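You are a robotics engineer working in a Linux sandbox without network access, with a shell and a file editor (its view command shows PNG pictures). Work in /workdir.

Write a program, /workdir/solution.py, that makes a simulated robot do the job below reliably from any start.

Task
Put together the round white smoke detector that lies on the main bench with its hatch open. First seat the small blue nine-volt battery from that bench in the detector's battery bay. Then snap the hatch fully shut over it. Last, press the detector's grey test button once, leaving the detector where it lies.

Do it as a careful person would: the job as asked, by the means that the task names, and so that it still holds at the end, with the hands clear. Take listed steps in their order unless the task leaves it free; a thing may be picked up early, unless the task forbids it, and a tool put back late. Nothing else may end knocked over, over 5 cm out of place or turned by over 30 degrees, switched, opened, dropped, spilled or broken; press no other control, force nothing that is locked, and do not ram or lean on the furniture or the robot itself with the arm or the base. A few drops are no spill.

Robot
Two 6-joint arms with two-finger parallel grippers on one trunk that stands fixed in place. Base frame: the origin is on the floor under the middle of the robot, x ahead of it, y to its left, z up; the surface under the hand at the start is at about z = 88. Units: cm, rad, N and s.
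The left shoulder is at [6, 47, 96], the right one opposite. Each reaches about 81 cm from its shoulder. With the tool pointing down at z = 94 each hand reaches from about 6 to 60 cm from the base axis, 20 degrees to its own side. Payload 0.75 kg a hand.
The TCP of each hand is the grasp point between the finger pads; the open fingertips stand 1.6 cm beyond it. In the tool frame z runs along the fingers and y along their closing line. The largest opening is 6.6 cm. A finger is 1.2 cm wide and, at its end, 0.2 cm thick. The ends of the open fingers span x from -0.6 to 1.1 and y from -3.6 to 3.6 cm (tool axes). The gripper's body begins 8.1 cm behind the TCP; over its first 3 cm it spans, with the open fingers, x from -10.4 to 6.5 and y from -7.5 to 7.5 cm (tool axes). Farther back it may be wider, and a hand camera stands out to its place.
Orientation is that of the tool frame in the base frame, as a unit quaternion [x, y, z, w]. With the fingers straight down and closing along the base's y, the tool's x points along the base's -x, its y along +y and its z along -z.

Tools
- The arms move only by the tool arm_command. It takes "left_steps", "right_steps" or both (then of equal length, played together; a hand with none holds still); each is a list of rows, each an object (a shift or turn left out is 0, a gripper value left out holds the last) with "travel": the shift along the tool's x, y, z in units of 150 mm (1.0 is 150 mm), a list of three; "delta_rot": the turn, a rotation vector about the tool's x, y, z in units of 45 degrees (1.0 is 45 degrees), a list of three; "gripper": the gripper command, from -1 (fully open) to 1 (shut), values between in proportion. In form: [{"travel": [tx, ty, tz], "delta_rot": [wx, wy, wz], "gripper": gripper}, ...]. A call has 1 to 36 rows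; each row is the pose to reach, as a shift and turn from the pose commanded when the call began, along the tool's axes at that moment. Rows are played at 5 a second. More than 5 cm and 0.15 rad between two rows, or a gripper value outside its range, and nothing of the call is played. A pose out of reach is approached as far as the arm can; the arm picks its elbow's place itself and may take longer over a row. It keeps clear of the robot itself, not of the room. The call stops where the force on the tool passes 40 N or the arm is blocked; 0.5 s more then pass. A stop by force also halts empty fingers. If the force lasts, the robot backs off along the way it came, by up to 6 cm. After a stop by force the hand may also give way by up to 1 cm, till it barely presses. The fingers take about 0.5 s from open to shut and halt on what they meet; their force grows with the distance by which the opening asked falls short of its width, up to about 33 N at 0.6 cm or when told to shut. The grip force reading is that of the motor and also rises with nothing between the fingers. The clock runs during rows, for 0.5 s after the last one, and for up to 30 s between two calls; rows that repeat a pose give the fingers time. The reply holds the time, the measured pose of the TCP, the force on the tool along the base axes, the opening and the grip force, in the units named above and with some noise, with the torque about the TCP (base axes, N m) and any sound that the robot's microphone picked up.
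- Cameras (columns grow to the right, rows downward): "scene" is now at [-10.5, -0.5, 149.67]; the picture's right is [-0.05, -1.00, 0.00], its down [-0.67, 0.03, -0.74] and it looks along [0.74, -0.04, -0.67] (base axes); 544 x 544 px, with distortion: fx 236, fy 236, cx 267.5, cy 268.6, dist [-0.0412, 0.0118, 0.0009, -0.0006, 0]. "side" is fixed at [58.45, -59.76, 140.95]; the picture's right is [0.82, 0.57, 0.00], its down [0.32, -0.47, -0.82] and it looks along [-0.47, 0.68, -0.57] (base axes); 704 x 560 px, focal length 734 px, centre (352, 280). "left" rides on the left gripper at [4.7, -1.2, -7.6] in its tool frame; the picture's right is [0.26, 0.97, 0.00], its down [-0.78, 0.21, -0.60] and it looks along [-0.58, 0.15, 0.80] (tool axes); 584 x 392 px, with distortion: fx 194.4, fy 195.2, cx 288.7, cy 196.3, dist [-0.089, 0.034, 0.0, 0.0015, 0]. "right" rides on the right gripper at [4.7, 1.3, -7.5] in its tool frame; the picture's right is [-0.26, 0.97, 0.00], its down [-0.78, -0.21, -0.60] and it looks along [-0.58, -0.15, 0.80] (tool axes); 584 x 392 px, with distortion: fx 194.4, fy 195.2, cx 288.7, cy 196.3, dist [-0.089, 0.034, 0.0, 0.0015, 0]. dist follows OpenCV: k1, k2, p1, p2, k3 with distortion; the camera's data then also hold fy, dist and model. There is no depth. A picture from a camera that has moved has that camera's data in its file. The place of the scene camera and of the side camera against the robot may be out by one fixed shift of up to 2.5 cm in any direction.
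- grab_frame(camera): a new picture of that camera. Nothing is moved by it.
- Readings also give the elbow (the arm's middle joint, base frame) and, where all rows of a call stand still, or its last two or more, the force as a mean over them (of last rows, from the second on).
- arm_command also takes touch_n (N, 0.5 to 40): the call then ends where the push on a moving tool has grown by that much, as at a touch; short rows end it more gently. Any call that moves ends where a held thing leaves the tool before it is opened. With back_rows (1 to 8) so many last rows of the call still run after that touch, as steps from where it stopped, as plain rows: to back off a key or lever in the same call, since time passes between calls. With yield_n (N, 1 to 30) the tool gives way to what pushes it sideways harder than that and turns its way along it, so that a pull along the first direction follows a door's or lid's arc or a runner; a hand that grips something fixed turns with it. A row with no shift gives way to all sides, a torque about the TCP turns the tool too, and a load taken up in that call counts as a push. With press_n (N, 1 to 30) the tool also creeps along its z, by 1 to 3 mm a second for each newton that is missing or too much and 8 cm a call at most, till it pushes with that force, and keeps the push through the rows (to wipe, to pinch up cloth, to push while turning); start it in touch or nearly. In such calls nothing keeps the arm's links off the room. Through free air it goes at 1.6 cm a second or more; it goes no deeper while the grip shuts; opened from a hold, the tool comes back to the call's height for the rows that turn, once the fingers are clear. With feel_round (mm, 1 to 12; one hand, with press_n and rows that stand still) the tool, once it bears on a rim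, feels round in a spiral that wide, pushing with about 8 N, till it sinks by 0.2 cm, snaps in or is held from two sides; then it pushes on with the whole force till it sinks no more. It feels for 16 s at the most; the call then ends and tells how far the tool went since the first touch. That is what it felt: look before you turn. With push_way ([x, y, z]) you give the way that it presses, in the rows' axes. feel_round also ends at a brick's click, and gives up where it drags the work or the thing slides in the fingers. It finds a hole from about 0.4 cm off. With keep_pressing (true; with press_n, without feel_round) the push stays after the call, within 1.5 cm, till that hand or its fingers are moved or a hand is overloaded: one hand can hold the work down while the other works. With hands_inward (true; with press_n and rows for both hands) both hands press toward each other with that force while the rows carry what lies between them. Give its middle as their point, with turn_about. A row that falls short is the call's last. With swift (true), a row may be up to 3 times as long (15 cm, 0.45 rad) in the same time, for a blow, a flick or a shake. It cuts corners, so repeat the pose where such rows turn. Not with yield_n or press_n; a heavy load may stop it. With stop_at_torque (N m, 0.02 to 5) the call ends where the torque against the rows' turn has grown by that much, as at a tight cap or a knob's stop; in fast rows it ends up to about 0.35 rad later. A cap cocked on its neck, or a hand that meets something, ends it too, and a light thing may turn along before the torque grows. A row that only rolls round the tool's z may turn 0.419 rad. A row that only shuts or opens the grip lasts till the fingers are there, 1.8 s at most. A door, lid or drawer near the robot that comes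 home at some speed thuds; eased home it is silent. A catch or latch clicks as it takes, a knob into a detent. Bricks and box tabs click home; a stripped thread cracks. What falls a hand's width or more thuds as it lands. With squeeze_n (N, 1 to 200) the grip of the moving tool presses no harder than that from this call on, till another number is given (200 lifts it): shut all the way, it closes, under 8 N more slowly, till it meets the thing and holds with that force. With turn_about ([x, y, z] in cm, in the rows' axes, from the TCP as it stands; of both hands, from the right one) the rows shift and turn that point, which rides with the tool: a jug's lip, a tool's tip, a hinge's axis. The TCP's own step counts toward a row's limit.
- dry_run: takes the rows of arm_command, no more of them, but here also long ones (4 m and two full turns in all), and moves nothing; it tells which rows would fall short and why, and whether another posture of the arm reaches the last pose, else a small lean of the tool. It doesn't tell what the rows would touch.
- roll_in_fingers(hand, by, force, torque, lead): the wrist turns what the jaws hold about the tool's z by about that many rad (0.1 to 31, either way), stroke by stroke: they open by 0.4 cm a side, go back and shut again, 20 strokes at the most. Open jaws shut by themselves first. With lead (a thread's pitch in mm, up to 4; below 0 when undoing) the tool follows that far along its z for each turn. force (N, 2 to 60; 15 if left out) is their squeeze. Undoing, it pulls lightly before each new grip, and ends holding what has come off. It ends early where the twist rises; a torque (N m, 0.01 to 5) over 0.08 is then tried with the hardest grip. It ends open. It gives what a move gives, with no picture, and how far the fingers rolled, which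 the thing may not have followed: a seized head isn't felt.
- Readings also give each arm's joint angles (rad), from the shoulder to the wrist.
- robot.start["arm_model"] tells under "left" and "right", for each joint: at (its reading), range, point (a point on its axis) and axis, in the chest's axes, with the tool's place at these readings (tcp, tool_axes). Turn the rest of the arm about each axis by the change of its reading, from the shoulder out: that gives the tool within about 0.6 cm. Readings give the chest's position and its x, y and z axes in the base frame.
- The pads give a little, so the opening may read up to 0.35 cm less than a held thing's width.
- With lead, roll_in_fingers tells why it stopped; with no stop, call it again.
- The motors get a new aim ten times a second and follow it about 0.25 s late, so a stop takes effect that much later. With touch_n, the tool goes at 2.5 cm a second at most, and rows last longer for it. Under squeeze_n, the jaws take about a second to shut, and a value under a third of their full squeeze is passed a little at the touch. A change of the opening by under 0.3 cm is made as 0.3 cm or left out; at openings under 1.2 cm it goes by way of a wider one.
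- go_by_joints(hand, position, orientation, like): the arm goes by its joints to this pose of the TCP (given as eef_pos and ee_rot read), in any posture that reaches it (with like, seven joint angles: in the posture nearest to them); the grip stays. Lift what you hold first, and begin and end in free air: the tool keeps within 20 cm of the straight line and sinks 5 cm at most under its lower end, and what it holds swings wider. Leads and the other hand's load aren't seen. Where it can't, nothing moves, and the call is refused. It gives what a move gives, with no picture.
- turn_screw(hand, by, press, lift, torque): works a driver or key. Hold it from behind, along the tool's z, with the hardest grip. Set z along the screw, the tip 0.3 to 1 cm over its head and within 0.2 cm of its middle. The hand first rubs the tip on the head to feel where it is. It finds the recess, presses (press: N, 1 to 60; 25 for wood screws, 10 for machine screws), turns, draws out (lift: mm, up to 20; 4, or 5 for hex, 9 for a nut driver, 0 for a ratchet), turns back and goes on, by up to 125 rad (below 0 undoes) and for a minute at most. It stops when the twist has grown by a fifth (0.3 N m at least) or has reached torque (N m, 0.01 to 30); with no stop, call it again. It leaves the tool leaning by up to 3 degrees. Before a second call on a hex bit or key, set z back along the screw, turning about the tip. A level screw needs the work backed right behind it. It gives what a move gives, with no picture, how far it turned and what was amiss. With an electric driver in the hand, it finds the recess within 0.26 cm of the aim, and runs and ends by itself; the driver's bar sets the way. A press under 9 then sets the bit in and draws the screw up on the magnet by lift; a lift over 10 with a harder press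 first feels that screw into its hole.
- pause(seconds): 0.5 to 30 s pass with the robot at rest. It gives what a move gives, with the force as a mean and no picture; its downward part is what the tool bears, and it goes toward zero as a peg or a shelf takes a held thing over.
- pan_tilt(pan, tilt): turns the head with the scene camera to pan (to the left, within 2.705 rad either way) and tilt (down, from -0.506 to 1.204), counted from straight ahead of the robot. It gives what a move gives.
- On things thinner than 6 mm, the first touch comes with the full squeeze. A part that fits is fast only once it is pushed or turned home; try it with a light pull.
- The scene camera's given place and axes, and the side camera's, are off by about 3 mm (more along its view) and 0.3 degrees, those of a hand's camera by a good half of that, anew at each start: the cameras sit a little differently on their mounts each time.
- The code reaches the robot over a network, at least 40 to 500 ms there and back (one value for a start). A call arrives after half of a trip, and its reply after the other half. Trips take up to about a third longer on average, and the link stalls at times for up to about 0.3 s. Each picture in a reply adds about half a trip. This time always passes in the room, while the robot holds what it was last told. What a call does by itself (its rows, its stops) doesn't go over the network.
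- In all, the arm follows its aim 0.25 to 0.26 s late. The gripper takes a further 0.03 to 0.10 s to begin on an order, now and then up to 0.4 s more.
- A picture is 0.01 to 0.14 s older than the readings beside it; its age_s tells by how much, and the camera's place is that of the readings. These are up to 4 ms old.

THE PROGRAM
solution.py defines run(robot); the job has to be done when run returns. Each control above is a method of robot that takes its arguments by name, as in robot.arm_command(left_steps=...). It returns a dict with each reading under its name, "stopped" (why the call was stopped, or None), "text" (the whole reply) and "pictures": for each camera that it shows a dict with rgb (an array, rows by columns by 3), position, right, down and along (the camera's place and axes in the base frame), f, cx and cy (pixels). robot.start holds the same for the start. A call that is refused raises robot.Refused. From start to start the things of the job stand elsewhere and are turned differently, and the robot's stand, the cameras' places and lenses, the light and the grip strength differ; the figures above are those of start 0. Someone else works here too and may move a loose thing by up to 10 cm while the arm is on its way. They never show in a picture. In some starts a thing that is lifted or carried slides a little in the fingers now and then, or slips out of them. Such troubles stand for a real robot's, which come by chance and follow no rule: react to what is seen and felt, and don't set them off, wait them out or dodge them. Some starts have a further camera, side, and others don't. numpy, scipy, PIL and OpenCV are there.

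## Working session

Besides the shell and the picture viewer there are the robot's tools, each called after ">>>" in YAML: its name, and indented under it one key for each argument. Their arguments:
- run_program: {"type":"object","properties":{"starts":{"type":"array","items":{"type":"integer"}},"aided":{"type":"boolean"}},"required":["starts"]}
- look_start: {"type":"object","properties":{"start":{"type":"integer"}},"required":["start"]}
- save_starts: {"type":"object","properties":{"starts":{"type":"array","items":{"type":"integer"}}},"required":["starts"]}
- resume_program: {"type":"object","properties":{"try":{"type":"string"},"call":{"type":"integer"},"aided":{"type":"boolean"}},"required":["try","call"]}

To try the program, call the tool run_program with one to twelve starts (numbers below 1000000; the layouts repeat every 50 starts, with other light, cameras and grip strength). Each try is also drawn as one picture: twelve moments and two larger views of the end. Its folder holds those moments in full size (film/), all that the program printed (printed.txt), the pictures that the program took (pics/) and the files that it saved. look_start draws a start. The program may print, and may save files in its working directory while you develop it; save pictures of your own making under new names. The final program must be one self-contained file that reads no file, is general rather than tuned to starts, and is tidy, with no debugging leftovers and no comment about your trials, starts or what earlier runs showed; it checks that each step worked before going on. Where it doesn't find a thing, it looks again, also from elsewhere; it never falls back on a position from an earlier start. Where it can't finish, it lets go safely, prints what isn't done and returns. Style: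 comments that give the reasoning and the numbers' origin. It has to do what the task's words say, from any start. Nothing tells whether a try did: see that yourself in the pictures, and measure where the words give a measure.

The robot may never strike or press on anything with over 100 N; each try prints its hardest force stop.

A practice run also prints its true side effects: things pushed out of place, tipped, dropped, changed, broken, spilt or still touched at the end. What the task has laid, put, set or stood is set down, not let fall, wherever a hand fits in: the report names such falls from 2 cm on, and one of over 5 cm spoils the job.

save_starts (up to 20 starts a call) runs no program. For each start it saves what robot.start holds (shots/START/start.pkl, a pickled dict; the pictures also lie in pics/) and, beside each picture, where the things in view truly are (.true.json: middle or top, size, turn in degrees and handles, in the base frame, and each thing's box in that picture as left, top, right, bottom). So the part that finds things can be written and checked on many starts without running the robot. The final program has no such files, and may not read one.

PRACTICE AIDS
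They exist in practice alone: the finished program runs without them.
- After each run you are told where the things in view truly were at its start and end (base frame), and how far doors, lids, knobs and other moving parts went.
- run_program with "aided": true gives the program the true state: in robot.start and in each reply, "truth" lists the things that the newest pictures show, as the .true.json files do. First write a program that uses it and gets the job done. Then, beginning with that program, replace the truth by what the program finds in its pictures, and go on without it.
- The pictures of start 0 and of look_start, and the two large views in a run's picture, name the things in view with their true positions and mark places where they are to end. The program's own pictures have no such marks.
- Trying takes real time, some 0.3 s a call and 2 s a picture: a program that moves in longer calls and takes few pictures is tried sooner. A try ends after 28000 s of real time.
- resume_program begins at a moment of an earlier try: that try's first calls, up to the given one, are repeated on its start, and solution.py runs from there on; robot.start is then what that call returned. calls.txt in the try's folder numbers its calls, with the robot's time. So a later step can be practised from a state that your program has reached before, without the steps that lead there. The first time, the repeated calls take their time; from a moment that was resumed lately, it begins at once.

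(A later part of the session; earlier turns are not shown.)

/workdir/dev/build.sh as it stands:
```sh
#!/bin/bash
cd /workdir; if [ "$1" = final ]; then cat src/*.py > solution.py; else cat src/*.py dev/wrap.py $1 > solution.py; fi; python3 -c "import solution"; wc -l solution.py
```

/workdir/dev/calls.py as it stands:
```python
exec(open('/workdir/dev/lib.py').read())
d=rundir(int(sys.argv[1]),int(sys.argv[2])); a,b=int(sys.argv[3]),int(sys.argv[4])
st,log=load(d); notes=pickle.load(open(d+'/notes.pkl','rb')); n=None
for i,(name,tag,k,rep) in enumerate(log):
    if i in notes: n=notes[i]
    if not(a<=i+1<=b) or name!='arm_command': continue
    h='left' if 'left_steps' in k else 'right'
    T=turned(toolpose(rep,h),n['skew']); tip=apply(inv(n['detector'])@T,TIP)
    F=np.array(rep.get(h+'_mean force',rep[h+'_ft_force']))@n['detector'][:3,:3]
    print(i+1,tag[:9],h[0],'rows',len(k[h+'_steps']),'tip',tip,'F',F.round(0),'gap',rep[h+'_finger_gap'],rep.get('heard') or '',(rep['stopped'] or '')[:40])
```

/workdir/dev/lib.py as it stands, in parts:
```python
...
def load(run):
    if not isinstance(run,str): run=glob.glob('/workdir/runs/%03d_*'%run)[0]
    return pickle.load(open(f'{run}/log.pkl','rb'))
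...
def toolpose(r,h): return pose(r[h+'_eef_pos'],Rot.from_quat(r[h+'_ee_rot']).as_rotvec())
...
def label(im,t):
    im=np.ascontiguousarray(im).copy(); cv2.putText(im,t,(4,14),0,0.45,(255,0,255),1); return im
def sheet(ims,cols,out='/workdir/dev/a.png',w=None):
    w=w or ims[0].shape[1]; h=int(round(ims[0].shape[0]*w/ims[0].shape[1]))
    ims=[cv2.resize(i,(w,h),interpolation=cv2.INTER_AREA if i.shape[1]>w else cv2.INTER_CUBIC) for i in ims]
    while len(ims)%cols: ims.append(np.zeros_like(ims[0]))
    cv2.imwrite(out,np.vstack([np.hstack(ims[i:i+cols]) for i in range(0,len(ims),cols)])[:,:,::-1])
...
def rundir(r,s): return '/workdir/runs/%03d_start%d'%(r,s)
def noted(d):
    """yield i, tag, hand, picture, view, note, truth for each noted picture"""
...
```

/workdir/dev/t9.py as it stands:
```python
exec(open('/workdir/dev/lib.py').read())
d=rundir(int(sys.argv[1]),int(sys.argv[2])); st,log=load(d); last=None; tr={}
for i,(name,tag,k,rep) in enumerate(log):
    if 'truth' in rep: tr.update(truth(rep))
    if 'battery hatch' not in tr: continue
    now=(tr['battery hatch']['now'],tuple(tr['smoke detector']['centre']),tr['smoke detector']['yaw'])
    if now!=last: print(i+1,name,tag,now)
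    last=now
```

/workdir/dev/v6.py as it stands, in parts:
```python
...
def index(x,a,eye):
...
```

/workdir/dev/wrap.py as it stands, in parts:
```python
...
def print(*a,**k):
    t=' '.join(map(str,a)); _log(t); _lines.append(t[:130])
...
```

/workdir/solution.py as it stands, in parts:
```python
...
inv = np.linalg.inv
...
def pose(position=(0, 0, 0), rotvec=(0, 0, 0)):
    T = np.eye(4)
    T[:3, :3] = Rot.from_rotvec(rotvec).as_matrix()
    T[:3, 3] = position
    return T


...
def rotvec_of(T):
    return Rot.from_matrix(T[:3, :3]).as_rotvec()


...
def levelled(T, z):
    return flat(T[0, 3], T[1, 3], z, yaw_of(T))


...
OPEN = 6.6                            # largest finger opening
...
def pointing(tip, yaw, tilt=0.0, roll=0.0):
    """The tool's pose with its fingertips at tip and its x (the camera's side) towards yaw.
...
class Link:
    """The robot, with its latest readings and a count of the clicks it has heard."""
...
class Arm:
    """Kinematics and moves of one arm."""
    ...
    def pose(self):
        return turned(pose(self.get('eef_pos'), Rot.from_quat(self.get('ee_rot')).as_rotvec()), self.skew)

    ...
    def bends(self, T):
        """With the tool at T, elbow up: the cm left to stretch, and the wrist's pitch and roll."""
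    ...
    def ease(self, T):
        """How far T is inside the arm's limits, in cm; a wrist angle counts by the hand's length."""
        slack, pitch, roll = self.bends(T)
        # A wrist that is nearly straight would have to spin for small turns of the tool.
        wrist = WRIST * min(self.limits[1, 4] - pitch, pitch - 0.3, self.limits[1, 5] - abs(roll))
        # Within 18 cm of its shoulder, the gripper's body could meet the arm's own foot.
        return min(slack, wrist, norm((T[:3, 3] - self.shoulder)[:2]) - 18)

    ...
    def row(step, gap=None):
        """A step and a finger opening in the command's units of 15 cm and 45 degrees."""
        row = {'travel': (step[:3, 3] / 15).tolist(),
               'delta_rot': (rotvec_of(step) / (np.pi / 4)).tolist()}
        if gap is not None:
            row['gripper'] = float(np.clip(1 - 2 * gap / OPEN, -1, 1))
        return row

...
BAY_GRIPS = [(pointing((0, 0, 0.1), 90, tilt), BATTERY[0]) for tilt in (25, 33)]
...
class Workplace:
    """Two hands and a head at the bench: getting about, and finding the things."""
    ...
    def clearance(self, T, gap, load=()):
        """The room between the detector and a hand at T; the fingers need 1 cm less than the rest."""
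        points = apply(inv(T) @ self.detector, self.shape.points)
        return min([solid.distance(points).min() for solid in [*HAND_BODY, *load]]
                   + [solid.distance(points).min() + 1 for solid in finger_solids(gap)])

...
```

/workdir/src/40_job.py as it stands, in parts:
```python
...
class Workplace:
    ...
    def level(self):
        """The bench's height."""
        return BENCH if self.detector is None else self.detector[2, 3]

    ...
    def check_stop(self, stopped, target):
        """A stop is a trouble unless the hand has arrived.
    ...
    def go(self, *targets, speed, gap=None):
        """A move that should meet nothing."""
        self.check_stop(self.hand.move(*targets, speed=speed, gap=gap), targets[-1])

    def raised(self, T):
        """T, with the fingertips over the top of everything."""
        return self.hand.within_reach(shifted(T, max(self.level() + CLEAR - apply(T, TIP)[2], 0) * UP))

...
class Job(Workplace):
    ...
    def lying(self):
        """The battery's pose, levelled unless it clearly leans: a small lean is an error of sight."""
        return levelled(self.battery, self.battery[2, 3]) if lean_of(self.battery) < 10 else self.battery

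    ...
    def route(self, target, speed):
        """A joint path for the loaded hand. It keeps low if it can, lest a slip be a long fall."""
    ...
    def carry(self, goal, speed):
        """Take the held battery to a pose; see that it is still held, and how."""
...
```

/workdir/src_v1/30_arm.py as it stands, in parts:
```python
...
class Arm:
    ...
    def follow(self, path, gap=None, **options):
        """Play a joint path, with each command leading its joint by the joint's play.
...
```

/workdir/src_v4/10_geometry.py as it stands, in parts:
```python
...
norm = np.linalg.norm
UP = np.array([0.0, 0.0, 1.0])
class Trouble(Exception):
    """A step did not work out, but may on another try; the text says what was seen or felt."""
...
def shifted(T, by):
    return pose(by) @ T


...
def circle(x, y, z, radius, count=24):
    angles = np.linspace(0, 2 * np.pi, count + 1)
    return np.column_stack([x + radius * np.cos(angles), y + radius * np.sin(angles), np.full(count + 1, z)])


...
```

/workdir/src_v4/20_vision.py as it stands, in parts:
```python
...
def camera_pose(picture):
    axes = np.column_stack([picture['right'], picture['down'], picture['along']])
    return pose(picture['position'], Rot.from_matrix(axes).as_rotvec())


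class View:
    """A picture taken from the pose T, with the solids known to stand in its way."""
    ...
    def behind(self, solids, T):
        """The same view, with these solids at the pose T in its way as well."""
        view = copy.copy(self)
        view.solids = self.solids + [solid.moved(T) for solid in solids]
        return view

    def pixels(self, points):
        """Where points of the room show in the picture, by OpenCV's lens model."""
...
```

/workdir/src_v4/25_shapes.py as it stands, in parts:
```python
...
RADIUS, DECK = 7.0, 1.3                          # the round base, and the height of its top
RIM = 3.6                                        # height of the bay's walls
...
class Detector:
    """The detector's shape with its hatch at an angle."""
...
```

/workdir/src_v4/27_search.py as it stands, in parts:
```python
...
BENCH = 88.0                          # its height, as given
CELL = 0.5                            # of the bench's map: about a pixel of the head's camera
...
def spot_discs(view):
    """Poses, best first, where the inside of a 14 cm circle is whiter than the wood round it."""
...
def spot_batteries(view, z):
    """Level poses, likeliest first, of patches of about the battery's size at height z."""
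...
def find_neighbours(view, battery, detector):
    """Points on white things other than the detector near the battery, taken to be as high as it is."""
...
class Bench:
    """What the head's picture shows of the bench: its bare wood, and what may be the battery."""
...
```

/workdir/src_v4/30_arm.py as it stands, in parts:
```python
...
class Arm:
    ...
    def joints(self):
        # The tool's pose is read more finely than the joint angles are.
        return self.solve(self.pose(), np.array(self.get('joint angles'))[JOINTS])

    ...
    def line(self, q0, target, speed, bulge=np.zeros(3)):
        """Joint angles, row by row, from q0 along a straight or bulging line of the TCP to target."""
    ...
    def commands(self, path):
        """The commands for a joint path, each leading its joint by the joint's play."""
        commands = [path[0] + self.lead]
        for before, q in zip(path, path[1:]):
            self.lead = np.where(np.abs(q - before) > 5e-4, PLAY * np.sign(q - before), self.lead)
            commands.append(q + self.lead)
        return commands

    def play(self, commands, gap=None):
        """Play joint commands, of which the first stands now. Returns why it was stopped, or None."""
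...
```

```bash
cd /workdir; cut -c1-175 runs/030_start57/trace.txt; python3 dev/t9.py 30 109
```

```text
>> survey #2 t=0
>> inspect_detector #6 t=10
 #8 r inspect_d=True g6.6 d [45.1 4.9 88.4] y-89 | - | T [17.6 1.9 0.8] y-177 l0 d [45.0 5.0] y-90 h105
>> locate_battery #8 t=17
 #11 r locate_ba=None g6.6 d [45.1 4.9 88.4] y-89 | [18.0 1.9 0.7] y-179 l1 | T [17.6 1.9 0.8] y-177 l0 d [45.0 5.0] y-90 h105
>> plan #11 t=21
   plan right yaw 180 tilt 0 [43.1 -18.9 89.3] y100 l0
>> pick #11 t=21
 #14 r look=Fals g4.5 d [45.1 4.9 88.4] y-89 | [17.4 0.9 0.7] y-176 l3 | T [17.6 1.9 0.8] y-177 l0 d [45.0 5.0] y-90 h105
 #16 r look=Fals g4.5 d [45.1 4.9 88.4] y-89 | [22.7 -0.5 0.2] y-176 l2 | T [23.0 -0.0 0.8] y-177 l0 d [45.0 5.0] y-90 h105
Trying again: the battery is not where it was.
>> let_go #16 t=36
>> inspect_detector #17 t=39
 #20 r inspect_d=True g6.6 d [44.5 5.2 87.7] y-88 | [23.0 -0.5 0.9] y-177 l2 | T [23.0 -0.0 0.8] y-177 l0 d [45.0 5.0] y-90 h105
>> locate_battery #20 t=47
 #22 r locate_ba=None g6.6 d [44.5 5.2 87.7] y-88 | [22.6 -0.5 1.2] y-176 l2 | T [23.0 -0.0 0.8] y-177 l0 d [45.0 5.0] y-90 h105
>> plan #22 t=51
   plan right yaw 90 tilt 27 [55.1 -6.9 88.6] y-80 l0
>> pick #22 t=51
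 #24 r look=Fals g6.6 d [44.5 5.2 87.7] y-88 | [21.9 -0.4 0.8] y-177 l3 | T [23.0 -0.0 0.8] y-177 l0 d [45.0 5.0] y-90 h105
 #26 r look=Fals g6.6 d [44.5 5.2 87.7] y-88 | [22.8 -0.3 0.6] y-177 l3 | T [23.0 -0.0 0.8] y-177 l0 d [45.0 5.0] y-90 h105
 #28 r look=Fals g6.6 d [44.5 5.2 87.7] y-88 | [22.9 -0.3 0.9] y-177 l4 | T [23.0 -0.0 0.8] y-177 l0 d [45.0 5.0] y-90 h105
 #32 r look=Fals g4.8 d [44.5 5.2 87.7] y-88 | [23.2 -0.4 3.9] y-177 l2 | T [23.3 -0.0 3.9] y-177 l0 d [45.0 5.0] y-90 h105
>> set_down #32 t=71
#33 set_down stopped in row 4 (right hand): the force on the tool passed its limit at 40 N (the readings are from after the stop); the commanded pose is now the measured one t
Trying again: the right hand was stopped: stopped in row 4 (right hand): the force on the tool passed its limit at 40 N (the readings are from after the stop); the commanded p
>> let_go #33 t=73
>> inspect_detector #35 t=77
 #38 r inspect_d=True g6.6 d [45.1 4.9 88.4] y-89 | [22.4 0.2 3.4] y-168 l7 | T [22.6 0.5 0.8] y-167 l0 d [45.0 5.0] y-90 h105
>> locate_battery #38 t=85
 #41 r locate_ba=None g6.6 d [45.1 4.9 88.4] y-89 | [22.5 -0.3 -0.0] y-167 l2 | T [22.6 0.5 0.8] y-167 l0 d [45.0 5.0] y-90 h105
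>> plan #41 t=90
   plan right yaw 0 tilt 0 [43.1 -18.9 89.3] y100 l0
>> pick #41 t=90
 #43 r look=Fals g4.5 d [45.1 4.9 88.4] y-89 | [22.3 -0.6 -0.3] y-166 l1 | T [22.6 0.5 0.8] y-167 l0 d [45.0 5.0] y-90 h105
 #45 r look=Fals g4.5 d [45.1 4.9 88.4] y-89 | [22.4 -0.2 0.0] y-167 l1 | T [22.6 0.5 0.8] y-167 l0 d [45.0 5.0] y-90 h105
 #47 r look=Fals g4.5 d [45.1 4.9 88.4] y-89 | [22.4 -0.1 0.2] y-167 l1 | T [22.6 0.5 0.8] y-167 l0 d [45.0 5.0] y-90 h105
 #50 r look=Fals g2.5 d [45.1 4.9 88.4] y-89 | [22.6 -0.3 2.2] y-168 l1 | T [22.7 0.3 2.9] y-168 l1 d [45.0 5.0] y-90 h105
>> set_down #50 t=104
 #52 r look=Fals g2.5 d [45.1 4.9 88.4] y-89 | [23.7 -2.3 3.1] y-171 l0 | T [23.9 -1.6 3.8] y-171 l2 d [45.0 5.0] y-90 h105
 #56 r look=Fals g4.4 d [45.1 4.9 88.4] y-89 | [23.7 -2.6 0.0] y-171 l1 | T [23.9 -1.8 0.8] y-172 l0 d [45.0 5.0] y-90 h105
>> plan #56 t=112
   plan right yaw 90 tilt 33 -
>> pick #56 t=112
 #59 r look=Fals g6.6 d [45.1 4.9 88.4] y-89 | [23.1 -2.9 -0.2] y-171 l4 | T [23.9 -1.8 0.8] y-172 l0 d [45.0 5.0] y-90 h105
 #61 r look=Fals g6.6 d [45.1 4.9 88.4] y-89 | [23.4 -2.5 0.0] y-172 l3 | T [23.9 -1.8 0.8] y-172 l0 d [45.0 5.0] y-90 h105
 #63 r look=Fals g6.6 d [45.1 4.9 88.4] y-89 | [23.5 -2.4 0.1] y-171 l2 | T [23.9 -1.8 0.8] y-172 l0 d [45.0 5.0] y-90 h105
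 #67 r look=Fals g4.8 d [45.1 4.9 88.4] y-89 | [23.6 -2.4 2.6] y-172 l1 | T [23.9 -1.8 3.3] y-172 l0 d [45.0 5.0] y-90 h105
>> insert #67 t=130
 #70 r look=True g4.8 d [44.6 5.4 87.5] y-88 | [0.8 -7.7 6.1] y-1 l5 | T [0.8 -7.9 6.0] y-1 l6 d [45.0 5.0] y-90 h105
 #72 r look=True g4.8 d [44.6 5.5 87.5] y-88 | [0.3 -8.5 5.2] y0 l1 | T [0.4 -8.5 5.1] y0 l2 d [45.0 5.0] y-90 h105
 #74 r look=True g4.8 d [44.7 5.3 87.6] y-87 | [0.2 -2.2 5.0] y-1 l1 | T [0.3 -2.2 5.0] y-1 l1 d [45.0 5.0] y-90 h105
 #76 r look=True g4.8 d [44.7 5.3 87.6] y-88 | [0.1 -1.9 3.7] y0 l0 | T [0.1 -1.9 3.7] y0 l1 d [45.0 5.0] y-90 h105
Trying again: TEST abort in the bay.
>> let_go #76 t=153
 #78 r look=True g4.8 d [44.7 5.3 87.6] y-87 | [0.2 -1.9 5.4] y-0 l1 | T [0.2 -1.9 5.4] y0 l2 d [45.0 5.0] y-90 h105
 #80 r look=True g4.8 d [44.6 5.5 87.5] y-88 | [0.6 -8.0 4.9] y1 l1 | T [0.6 -8.1 4.9] y1 l2 d [45.0 5.0] y-90 h105
>> set_down #80 t=160
 #82 r look=Fals g4.8 d [44.6 5.5 87.5] y-88 | [12.8 9.7 3.0] y1 l1 | T [12.1 10.0 2.8] y1 l1 d [45.0 5.0] y-90 h105
 #86 r look=Fals g6.6 d [44.6 5.5 87.5] y-88 | [12.6 10.3 1.1] y1 l1 | T [11.9 10.5 0.8] y1 l0 d [45.0 5.0] y-90 h105
>> inspect_detector #87 t=174
 #90 r inspect_d=True g6.6 d [44.5 5.2 87.7] y-88 | [12.3 10.3 0.9] y1 l1 | T [11.9 10.5 0.8] y1 l0 d [45.0 5.0] y-90 h105
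>> locate_battery #90 t=178
 #92 r locate_ba=None g6.6 d [44.2 4.6 87.7] y-88 | [11.8 10.6 0.3] y-1 l5 | T [11.9 10.5 0.8] y1 l0 d [45.0 5.0] y-90 h105
>> plan #92 t=181
   plan right yaw 180 tilt 27 [43.1 -18.9 88.6] y-100 l0
>> pick #92 t=181
 #95 r look=Fals g4.5 d [44.2 4.6 87.7] y-88 | [11.2 11.2 1.7] y-0 l3 | T [11.9 10.5 0.8] y1 l0 d [45.0 5.0] y-90 h105
Trying again: there is less room for this grip than it seemed.
>> let_go #95 t=195
>> inspect_detector #96 t=197
 #99 r inspect_d=True g6.6 d [45.1 5.0 88.4] y-89 | [11.3 10.7 1.0] y1 l3 | T [11.9 10.5 0.8] y1 l0 d [45.0 5.0] y-90 h105
>> locate_battery #99 t=201
 #102 r locate_ba=None g6.6 d [45.1 5.0 88.4] y-89 | [12.3 10.4 0.8] y1 l2 | T [11.9 10.5 0.8] y1 l0 d [45.0 5.0] y-90 h105
>> plan #102 t=206
   plan right yaw 90 tilt 33 -
>> pick #102 t=206
 #105 r look=True g6.6 d [44.2 4.3 88.1] y-88 | [11.7 10.4 0.6] y1 l2 | T [11.9 10.5 0.8] y1 l0 d [45.0 5.0] y-90 h105
Trying again: there is less room for this grip than it seemed.
>> let_go #105 t=220
>> inspect_detector #106 t=222
 #109 r inspect_d=True g6.6 d [44.5 5.2 87.7] y-88 | [12.5 10.2 1.0] y1 l2 | T [11.9 10.5 0.8] y1 l0 d [45.0 5.0] y-90 h105
>> locate_battery #109 t=226
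 #111 r locate_ba=None g6.6 d [44.5 5.2 87.7] y-88 | [12.1 10.2 0.3] y-0 l3 | T [11.9 10.5 0.8] y1 l0 d [45.0 5.0] y-90 h105
>> plan #111 t=229
Trying again: no hand can get at the battery and on to the bay.
>> let_go #111 t=229
>> inspect_detector #112 t=232
 #114 r inspect_d=True g6.6 d [44.5 5.2 87.7] y-88 | [12.2 10.1 0.3] y-0 l3 | T [11.9 10.5 0.8] y1 l0 d [45.0 5.0] y-90 h105
>> locate_battery #114 t=235
 #116 r locate_ba=None g6.6 d [44.2 4.6 87.7] y-88 | [11.8 10.5 0.5] y-1 l5 | T [11.9 10.5 0.8] y1 l0 d [45.0 5.0] y-90 h105
>> plan #116 t=238
   plan right yaw 90 tilt 25 -
>> pick #116 t=238
 #118 r look=Fals g6.6 d [44.2 4.6 87.7] y-88 | [11.6 10.6 1.2] y1 l3 | T [11.9 10.5 0.8] y1 l0 d [45.0 5.0] y-90 h105
 #120 r look=Fals g6.6 d [44.2 4.6 87.7] y-88 | [11.7 10.7 1.0] y1 l2 | T [11.9 10.5 0.8] y1 l0 d [45.0 5.0] y-90 h105
 #122 r look=Fals g6.6 d [44.2 4.6 87.7] y-88 | [11.8 10.6 1.0] y1 l2 | T [11.9 10.5 0.8] y1 l0 d [45.0 5.0] y-90 h105
 #126 r look=Fals g4.8 d [44.2 4.6 87.7] y-88 | [12.0 10.3 2.7] y-0 l1 | T [12.2 10.2 2.6] y0 l1 d [45.0 5.0] y-90 h105
>> insert #126 t=254
 #128 r look=True g4.8 d [44.5 5.6 87.5] y-88 | [1.6 -8.7 5.6] y0 l2 | T [1.7 -8.7 5.5] y0 l2 d [45.0 5.0] y-90 h105
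Trying again: the hand cannot reach on with the battery as it is held.
>> let_go #128 t=259
 #130 r look=True g4.8 d [44.5 5.6 87.6] y-88 | [1.5 -8.8 5.7] y1 l1 | T [1.5 -8.8 5.6] y1 l1 d [45.0 5.0] y-90 h105
>> set_down #130 t=261
 #132 r look=Fals g4.8 d [44.5 5.6 87.6] y-88 | [12.9 9.9 3.2] y0 l2 | T [12.1 10.1 2.9] y0 l3 d [45.0 5.0] y-90 h105
 #136 r look=Fals g6.6 d [44.5 5.6 87.6] y-88 | [12.8 10.3 1.1] y1 l3 | T [12.0 10.5 0.8] y1 l0 d [45.0 5.0] y-90 h105
>> inspect_detector #137 t=275
 #140 r inspect_d=True g6.6 d [44.6 5.2 87.7] y-88 | [12.4 10.3 0.9] y1 l3 | T [12.0 10.5 0.8] y1 l0 d [45.0 5.0] y-90 h105
>> locate_battery #140 t=280
 #142 r locate_ba=None g6.6 d [44.2 4.6 87.7] y-88 | [11.9 10.7 0.3] y1 l3 | T [12.0 10.5 0.8] y1 l0 d [45.0 5.0] y-90 h105
>> plan #142 t=283
   plan right yaw 90 tilt 25 -
>> pick #142 t=283
 #144 r look=Fals g6.6 d [44.2 4.6 87.7] y-88 | [11.7 10.8 1.1] y1 l3 | T [12.0 10.5 0.8] y1 l0 d [45.0 5.0] y-90 h105
 #146 r look=Fals g6.6 d [44.2 4.6 87.7] y-88 | [11.9 10.8 1.0] y1 l2 | T [12.0 10.5 0.8] y1 l0 d [45.0 5.0] y-90 h105
 #148 r look=Fals g6.5 d [44.2 4.6 87.7] y-88 | [11.9 10.7 1.0] y1 l2 | T [12.0 10.5 0.8] y1 l0 d [45.0 5.0] y-90 h105
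 #152 r look=Fals g4.8 d [44.2 4.6 87.7] y-88 | [12.0 10.6 3.2] y1 l0 | T [12.2 10.5 3.0] y1 l0 d [45.0 5.0] y-90 h105
>> insert #152 t=299
 #154 r look=True g4.8 d [44.5 5.6 87.5] y-88 | [1.4 -8.8 5.6] y-0 l2 | T [1.5 -8.9 5.5] y0 l2 d [45.0 5.0] y-90 h105
Not done: seating the battery, shutting the hatch, pressing the test button; the hand cannot reach on with the battery as it is held.
>> let_go #154 t=307
 #156 r look=True g4.8 d [44.5 5.7 87.6] y-88 | [1.4 -8.8 5.6] y0 l0 | T [1.4 -8.9 5.6] y0 l0 d [45.0 5.0] y-90 h105
>> set_down #156 t=309
 #158 r look=Fals g4.8 d [44.5 5.7 87.6] y-88 | [12.8 10.0 3.5] y-0 l1 | T [11.9 10.3 3.2] y0 l2 d [45.0 5.0] y-90 h105
#159 set_down stopped in row 4 (right hand): the force on the tool passed its limit at 40 N (the readings are from after the stop); the commanded pose is now the measured one 
 #162 r look=Fals g6.5 d [44.5 5.7 87.6] y-88 | [13.0 10.3 1.1] y2 l3 | T [12.2 10.5 0.8] y2 l0 d [45.0 5.0] y-90 h105
1 grab_frame  (105.0, (45.0, 5.0, 89.8), -90.0)
85 arm_command insert (105.0, (44.9, 5.4, 89.8), -92.0)
92 arm_command push_home (105.0, (44.9, 5.6, 89.8), -92.0)
98 arm_command sweep_hatch (9.6, (44.9, 5.6, 89.8), -92.0)
102 arm_command shut_hatch (-0.0, (45.0, 5.5, 89.8), -92.0)
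103 arm_command shut_hatch (-0.0, (44.9, 5.5, 89.8), -92.0)
110 arm_command press_button (-0.0, (44.8, 5.7, 89.8), -92.0)
```

View /workdir/runs/030_start57/film.png

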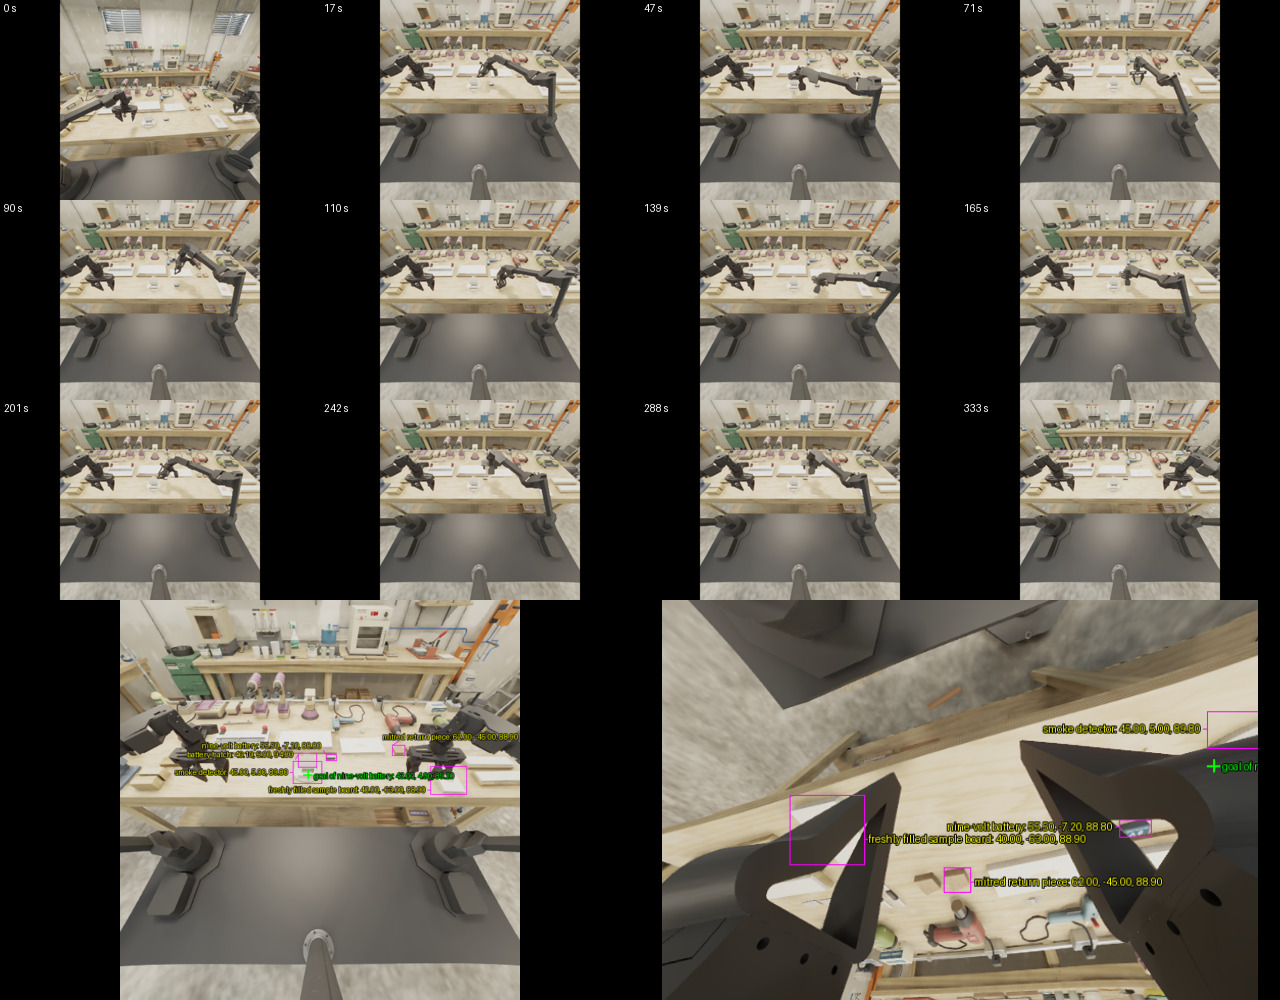

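```bash
cd /workdir; cat > dev/t16.py <<'E'
exec(open('/workdir/dev/lib.py').read())
ims=[]
for a in sys.argv[1:]:
    r,s=map(int,a.split(':')); d=rundir(r,s); st,log=load(d); notes=pickle.load(open(d+'/notes.pkl','rb'))
    p=[rep['pictures']['scene'] for n,t,k,rep in log if 'scene' in rep['pictures'] and n=='grab_frame'][0]
    v=View(p,camera_pose(p)); b=Bench(v); D=notes[min(notes)]['detector']
    im=cv2.remap(p['rgb'],v.pixels(b.places).astype(np.float32),None,cv2.INTER_LINEAR)
    im2=im.copy(); im2[b.room>0]=(0.6*im2[b.room>0]+(0,100,0)).clip(0,255); im2[b.room>=5]=(0,0,255)
    f=lambda x: cv2.resize(np.ascontiguousarray(x[50:230,30:130].transpose(1,0,2)[::-1,::-1]),None,fx=3.2,fy=3.2,interpolation=cv2.INTER_NEAREST)
    ims+=[label(f(im),a),f(im2)]
sheet(ims,2)
E
python3 dev/t16.py 30:57 30:109 29:30; python3 dev/calls.py 30 57 29 35
```

```text
29 pick r rows 3 tip [23.01 -0.36  0.83] F [-19.  33.   2.] gap 6.6  
30 pick r rows 3 tip [23.15 -0.34  0.87] F [-7. 11. -0.] gap 4.8  
31 pick r rows 5 tip [23.2  -0.39  3.87] F [ 14. -24.  -6.] gap 4.8  
33 set_down r rows 36 tip [22.6   0.23  4.02] F [ 15. -28.  -6.] gap 4.8  stopped in row 4 (right hand): the force
34 let_go r rows 3 tip [22.62  0.22  4.13] F [ 1. -2.  2.] gap 6.6  
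35 let_go r rows 5 tip [22.72  0.1   7.19] F [ 16. -29.  -7.] gap 6.6  
```

View /workdir/dev/a.png

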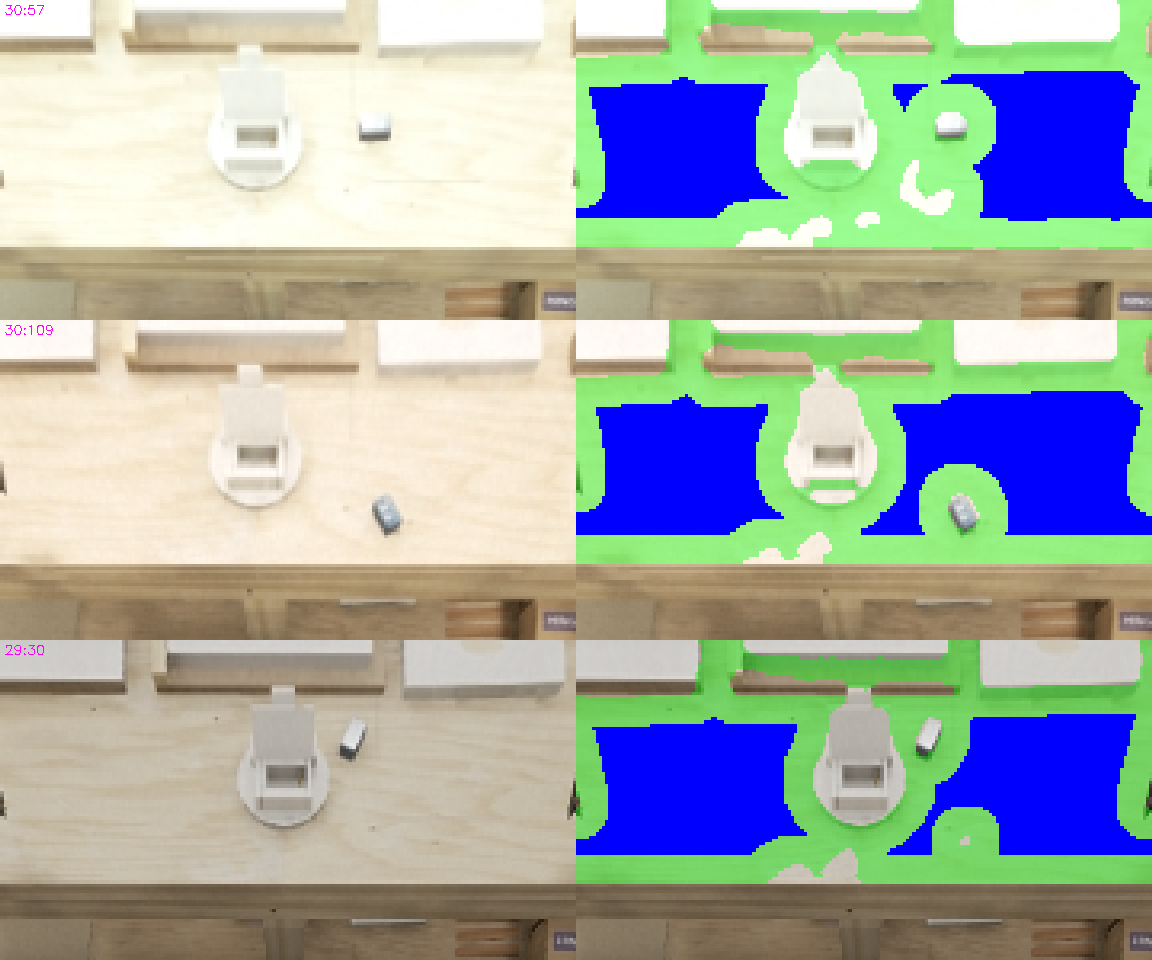

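```bash
cd /workdir; cat > dev/t17.py <<'E'
exec(open('/workdir/dev/lib.py').read())
d=rundir(int(sys.argv[1]),int(sys.argv[2])); want=[int(x)-1 for x in sys.argv[3].split(',')]; ims=[]
for i,tag,c,p,v,n,tr in noted(d):
    if i in want:
        v=v.behind(Detector(105).solids,n['detector']); nb=find_neighbours(v,n['battery'],n['detector']); im=p['rgb'].copy()
        for u in (v.pixels(nb) if len(nb) else []): cv2.circle(im,(int(u[0]),int(u[1])),0,(255,0,0),-1)
        print(i+1,len(nb),len(nb) and norm(nb-n['battery'][:3,3],axis=1).min())
        ims.append(label(im,f'#{i+1}'))
sheet(ims,2)
E
python3 dev/t17.py 30 57 92,95,105,111
```

```text
92 0 0
95 0 0
105 0 0
111 0 0
```

View /workdir/dev/a.png

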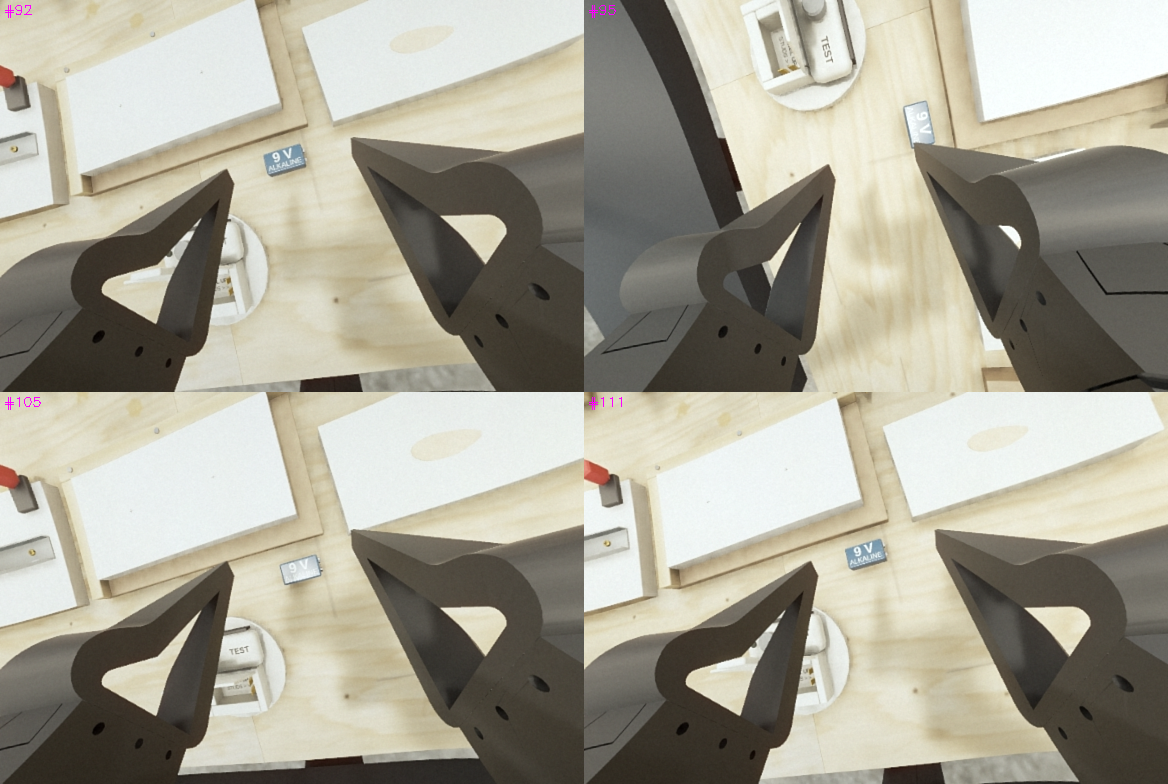

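```bash
cd /workdir; cat > dev/mkreplay2.py <<'E'
exec(open('/workdir/dev/lib.py').read())
class R: Refused=Exception
d=rundir(int(sys.argv[1]),int(sys.argv[2])); c=int(sys.argv[3]); m=int(sys.argv[4]); n=int(sys.argv[5])
st,log=load(d); name,tag,k,rep=log[c-1]; h='left' if 'left_steps' in k else 'right'
r=R(); r.start=st; arm=Arm(Link(r),h); prev=[r for _,_,_,r in log[:c-1] if 'clock' in r][-1]
Ts=[np.eye(4)]+[pose(np.array(r['travel'])*15,np.array(r['delta_rot'])*np.pi/4) for r in k[h+'_steps']]
print('slack',[round(arm.bends(toolpose(prev,h)@T)[0],1) for T in Ts[:n]], 'at stop',arm.bends(toolpose(rep,h))[0]); print(rep['text'][:330])
rows=[]
for A,B in zip(Ts[:n],Ts[1:n+1]):
    s=inv(A)@B; rows+=[Arm.row(A@pose(s[:3,3]*f,rotvec_of(s)*f)) for f in np.arange(1,m+1)/m]
open('/workdir/solution.py','w').write('''
def run(robot):
    r=robot.arm_command(%s_steps=%r)
    print(r['stopped'],r['%s_ft_force'])
'''%(h,rows,h))
E
python3 dev/mkreplay2.py 30 57 33 2 16
cat > dev/t18.py <<'E'
exec(open('/workdir/dev/lib.py').read())
class R: Refused=Exception
d=rundir(30,57); st,log=load(d); notes=pickle.load(open(d+'/notes.pkl','rb')); r=R(); r.start=st; arm=Arm(Link(r),'right')
w=Workplace.__new__(Workplace); w.shape=Detector(105)
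for i,g in ((92,(180,27)),(95,(180,27)),(102,None),(105,None)):
    n=notes[i-1]; arm.skew=n['skew']; w.detector=n['detector']; G=BAY_GRIPS[1][0] if g is None else pointing((0,0,0),*g)
    T=levelled(n['battery'],n['battery'][2,3])@G; print(i,'ease',round(arm.ease(T),1),'clearance',round(w.clearance(T,OPEN if g is None else 4.5),1))
E
python3 dev/t18.py
```

```text
slack [np.float64(1.3), np.float64(1.3), np.float64(1.3), np.float64(1.2), np.float64(1.2), np.float64(1.2), np.float64(1.2), np.float64(1.2), np.float64(1.2), np.float64(1.2), np.float64(1.2), np.float64(1.3), np.float64(1.3), np.float64(1.4), np.float64(1.5), np.float64(1.5)] at stop 1.309949200992719
clock: 73.3
left_eef_pos: [23.75, 33.27, 107.79]
left_ee_rot: [0.001, 1.0, -0.004, 0.003]
left_ft_force: [0.4, -3.1, 1.7]
left_ft_torque: [0.08, -0.02, 0.03]
left_finger_gap: 6.6
left_gripper_force: 0.0
left_joint angles: [0.654, -0.45, 0.0, 1.948, 0.005, 1.634, 0.653]
left_elbow: [-0.1, 51.71, 125.59]
right_eef_pos: [46.49, -17
92 ease 1.7 clearance 4.5
95 ease 0.5 clearance 4.4
102 ease 5.8 clearance 0.8
105 ease 5.9 clearance 0.1
```

>>> resume_program:
  try: "030_start57"
  call: 32
  aided: true

```text
start 57: the program ran to its end; ended at 76 s after 1 calls; force stops 1, the hardest at 40 N; side effects: cell is still touched; picture: runs/031_start57/film.png
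truly, at the start (base frame, cm): nine-volt battery middle [46.9, -12.6, 88.8], turned 93.0 degrees; detector battery bay top [43.0, 4.9, 89.2], turned -90.0 degrees; battery hatch middle [46.1, 5.0, 94.8], turned to 105.0 degrees (shut 0.0, open 105.0); detector test button middle [48.0, 6.0, 92.2], slid to -0.0 (shut 0.0, open 0.4); freshly filled sample board middle [40.0, -63.0, 88.9], turned -93.0 degrees; smoke detector middle [45.0, 5.0, 89.8], turned -90.0 degrees; glued casing on backer middle [41.0, -90.0, 89.5], turned -88.0 degrees; glued casing on backer middle [52.0, -90.0, 89.5], turned -90.0 degrees; sleeved cable splice middle [65.0, -70.0, 88.5], turned 4.0 degrees; sleeved cable splice middle [65.0, -65.0, 88.5], turned 0.0 degrees; mitred return piece middle [62.0, -52.5, 88.9], turned -85.0 degrees; brad strip middle [65.0, -79.0, 88.1], turned -90.0 degrees; brad strip middle [65.0, -86.5, 88.1], turned -87.0 degrees; mitred return piece middle [62.0, -45.0, 88.9], turned -90.0 degrees; brad strip middle [65.0, -94.0, 88.1], turned -84.0 degrees; marked drawer front middle [69.0, 7.0, 90.1], turned -90.0 degrees
truly, at the end (base frame, cm): nine-volt battery middle [47.1, -16.3, 92.5], turned 126.0 degrees; detector battery bay top [43.0, 4.9, 89.2], turned -90.0 degrees; battery hatch middle [46.1, 5.0, 94.8], turned to 105.0 degrees (shut 0.0, open 105.0); detector test button middle [48.0, 6.0, 92.2], slid to -0.0 (shut 0.0, open 0.4); filled trim board middle [65.0, -25.0, 88.9], turned -88.0 degrees; smoke detector middle [45.0, 5.0, 89.8], turned -90.0 degrees; marked drawer front middle [69.0, 7.0, 90.1], turned -90.0 degrees; mitred return piece middle [62.0, -45.0, 88.9], turned -90.0 degrees; hinge plate middle [80.0, -28.0, 88.4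], turned -80.0 degrees; mitred return piece middle [62.0, -52.5, 88.9], turned -85.0 degrees; glue gun trigger middle [87.4, -16.9, 89.7], slid to -0.0 (shut 0.0, open 0.9); hot glue gun middle [88.3, -17.2, 89.7], turned -90.0 degrees
truly, parts that move: battery hatch turns from 0 (shut) to 105 (open) degrees: 105 at the start, 105 to 105 on the way, 105 at the end; detector test button slides from 0 (shut) to 4 (open) mm: -0 at the start, -0 to -0 on the way, -0 at the end; glue gun trigger slides from 0 (shut) to 9 (open) mm: -0 at the start, -0 to -0 on the way, -0 at the end
stopped in row 17 (right hand): the force on the tool passed its limit at 40 N (the readings are from after the stop); the commanded pose is now the measured one [10.8, 7.4, 2.9]
```

```bash
cd /workdir; dev/build.sh final
```

```text
1577 solution.py
```

```bash
cd /workdir; python3 - <<'E'
import glob
def edit(pattern,pairs):
    f=glob.glob(pattern)[0]; s=open(f).read()
    for old,new in pairs:
        if isinstance(old,tuple): old=s[s.index(old[0]):s.index(old[1])]
        assert s.count(old)==1,old; s=s.replace(old,new)
    open(f,'w').write(s)
edit('src/30_arm*',[
('''    def move(self, *targets, speed, gap=None):
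        """Go through these poses at speed (cm/s). Returns why it was stopped, or None."""
''','''    def follow(self, path, gap=None):
        """Go along a joint path. Returns why it was stopped, or None.

        Within 4 cm of full stretch, the joints' friction alone reads as 30 to 40 N and
        can stop a move in free air. There the path is taken up again, a few times.
        """
        for _ in range(6):
            stopped = self.play(self.commands(path), gap)
            if 'force' not in str(stopped) or self.bends(self.pose())[0] > 4:
                break
            here = self.joints()
            path = [here] + path[1 + np.argmin(norm(path[:-1] - here, axis=1)):]
        return stopped

    def move(self, *targets, speed, gap=None):
        """Go through these poses at speed (cm/s). Returns why it was stopped, or None."""
'''),
('''            path += self.line(path[-1], target, speed)
        return self.play(self.commands(path), gap)''','''            path += self.line(path[-1], target, speed)
        return self.follow(path, gap)''')])
edit('src/40_job*',[
(('    def check_stop(','    def raised('),'''    def go(self, *targets, speed, gap=None):
        """A move that should meet nothing."""
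        stopped = self.hand.move(*targets, speed=speed, gap=gap)
        if stopped:
            raise Trouble(f'the {self.hand.name} hand was stopped: {stopped}')

'''),
('''        self.check_stop(stopped, target)
''','''        if stopped:
            raise Trouble(f'the {hand.name} hand was stopped: {stopped}')
'''),
('stopped = hand.play(hand.commands(self.route(target, speed)))','stopped = hand.follow(self.route(target, speed))'),
('''                self.carry(levelled(self.battery, max(self.battery[2, 3], self.level() + RIM + 1.5)), speed=4)
                # From over the bay, the only way with room is the one that it came by.
                if norm((self.battery - self.detector)[:2, 3]) < RADIUS:
''','''                # From over the bay, the only way with room is the one that it came by.
                if norm((self.battery - self.detector)[:2, 3]) < RADIUS:
                    self.carry(levelled(self.battery, max(self.battery[2, 3], self.level() + RIM + 1.5)), speed=4)
'''),
('# grips that have failed','# grips that have failed where the battery lies now'),
('''        self.carry(shifted(self.lying(), 2.5 * UP), speed=6)
''','''        self.carry(shifted(self.lying(), 2.5 * UP), speed=6)
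        self.misses = []
'''),
('''                    self.battery, self.neighbours = found, find_neighbours(view, found, self.detector)
''','''                    self.battery, self.neighbours = found, find_neighbours(view, found, self.detector)
                    self.bench.vacate(found[:3, 3] - self.offset)
''')])
f=glob.glob('src/27_search*')[0]; s=open(f).read()
s=s[:s.index("        # The median filter takes out knots")]+'''        wood = largest_piece(bare)
        # A patch with hardly any bare wood round it is under the bench, or part of the clutter.
        self.patches = [T[:3, 3] for T in spot_batteries(view, BENCH + 1)
                        if wood[norm(self.places - T[:3, 3], axis=-1) < 7].mean() > 0.35][:2]
        # Glare is as pale as a white thing, but within 1 cm it changes no more than wood does.
        change = cv2.morphologyEx(np.nan_to_num(colours), cv2.MORPH_GRADIENT, np.ones((5, 5)))
        self.bare = largest_piece(bare | near & (change < (0.08, 0.07)).all(-1))

    def vacate(self, place):
        """Count the battery's own place as bare; with its shadow, it covers 4 cm round its middle."""
        self.bare[norm((self.places - place)[..., :2], axis=-1) < 4] = 1

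    def spots(self, room):
        """Places, 3 cm apart, with so many cm of bare wood all round."""
        rooms = cv2.distanceTransform(np.pad(self.bare, 1), cv2.DIST_L2, 5)[1:-1, 1:-1] * CELL
        return self.places[::6, ::6][rooms[::6, ::6] >= room]
'''
s=s.replace('''class Bench:
''','''def largest_piece(mask):
    """The largest connected part of a mask of the bench; the median filter takes out knots and seams."""
    _, pieces = cv2.connectedComponents(cv2.medianBlur(mask.astype(np.uint8), 5))
    return np.uint8(pieces == 1 + np.argmax(np.bincount(pieces.ravel(), minlength=2)[1:]))


class Bench:
''')
open(f,'w').write(s)
E
cat > dev/t16.py <<'E'
exec(open('/workdir/dev/lib.py').read())
ims=[]
for d in sorted(glob.glob('/workdir/runs/0%s_*'%sys.argv[1])):
    if not glob.glob(d+'/log.pkl'): continue
    st,log=load(d); notes=pickle.load(open(d+'/notes.pkl','rb'))
    p=[rep['pictures']['scene'] for n,t,k,rep in log if 'scene' in rep['pictures'] and n=='grab_frame'][0]
    v=View(p,camera_pose(p)); b=Bench(v); D=notes[min(notes)]['detector']
    disc=spot_discs(v)[0]; off=D[:3,3]-np.r_[disc[:2,3],BENCH]
    B=[notes[i]['battery'] for i in sorted(notes) if notes[i]['battery'] is not None][0]; b.vacate(B[:3,3]-off)
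    im=cv2.remap(p['rgb'],v.pixels(b.places).astype(np.float32),None,cv2.INTER_LINEAR)
    im[b.bare>0]=(0.8*im[b.bare>0]+(0,50,0)).clip(0,255)
    for s in b.spots(5):
        if 11<norm((s+off-D[:3,3])[:2])<24: im[int(round((s[1]+70)/CELL)),int(round((s[0]-5)/CELL))]=(255,0,0)
    f=lambda x: cv2.resize(np.ascontiguousarray(x[80:220,24:130].transpose(1,0,2)[::-1,::-1]),None,fx=2,fy=2,interpolation=cv2.INTER_NEAREST)
    ims.append(label(f(im),d[-12:]))
sheet(ims,5)
E
python3 dev/t16.py '2[25]'
```

```text
(no output)
```

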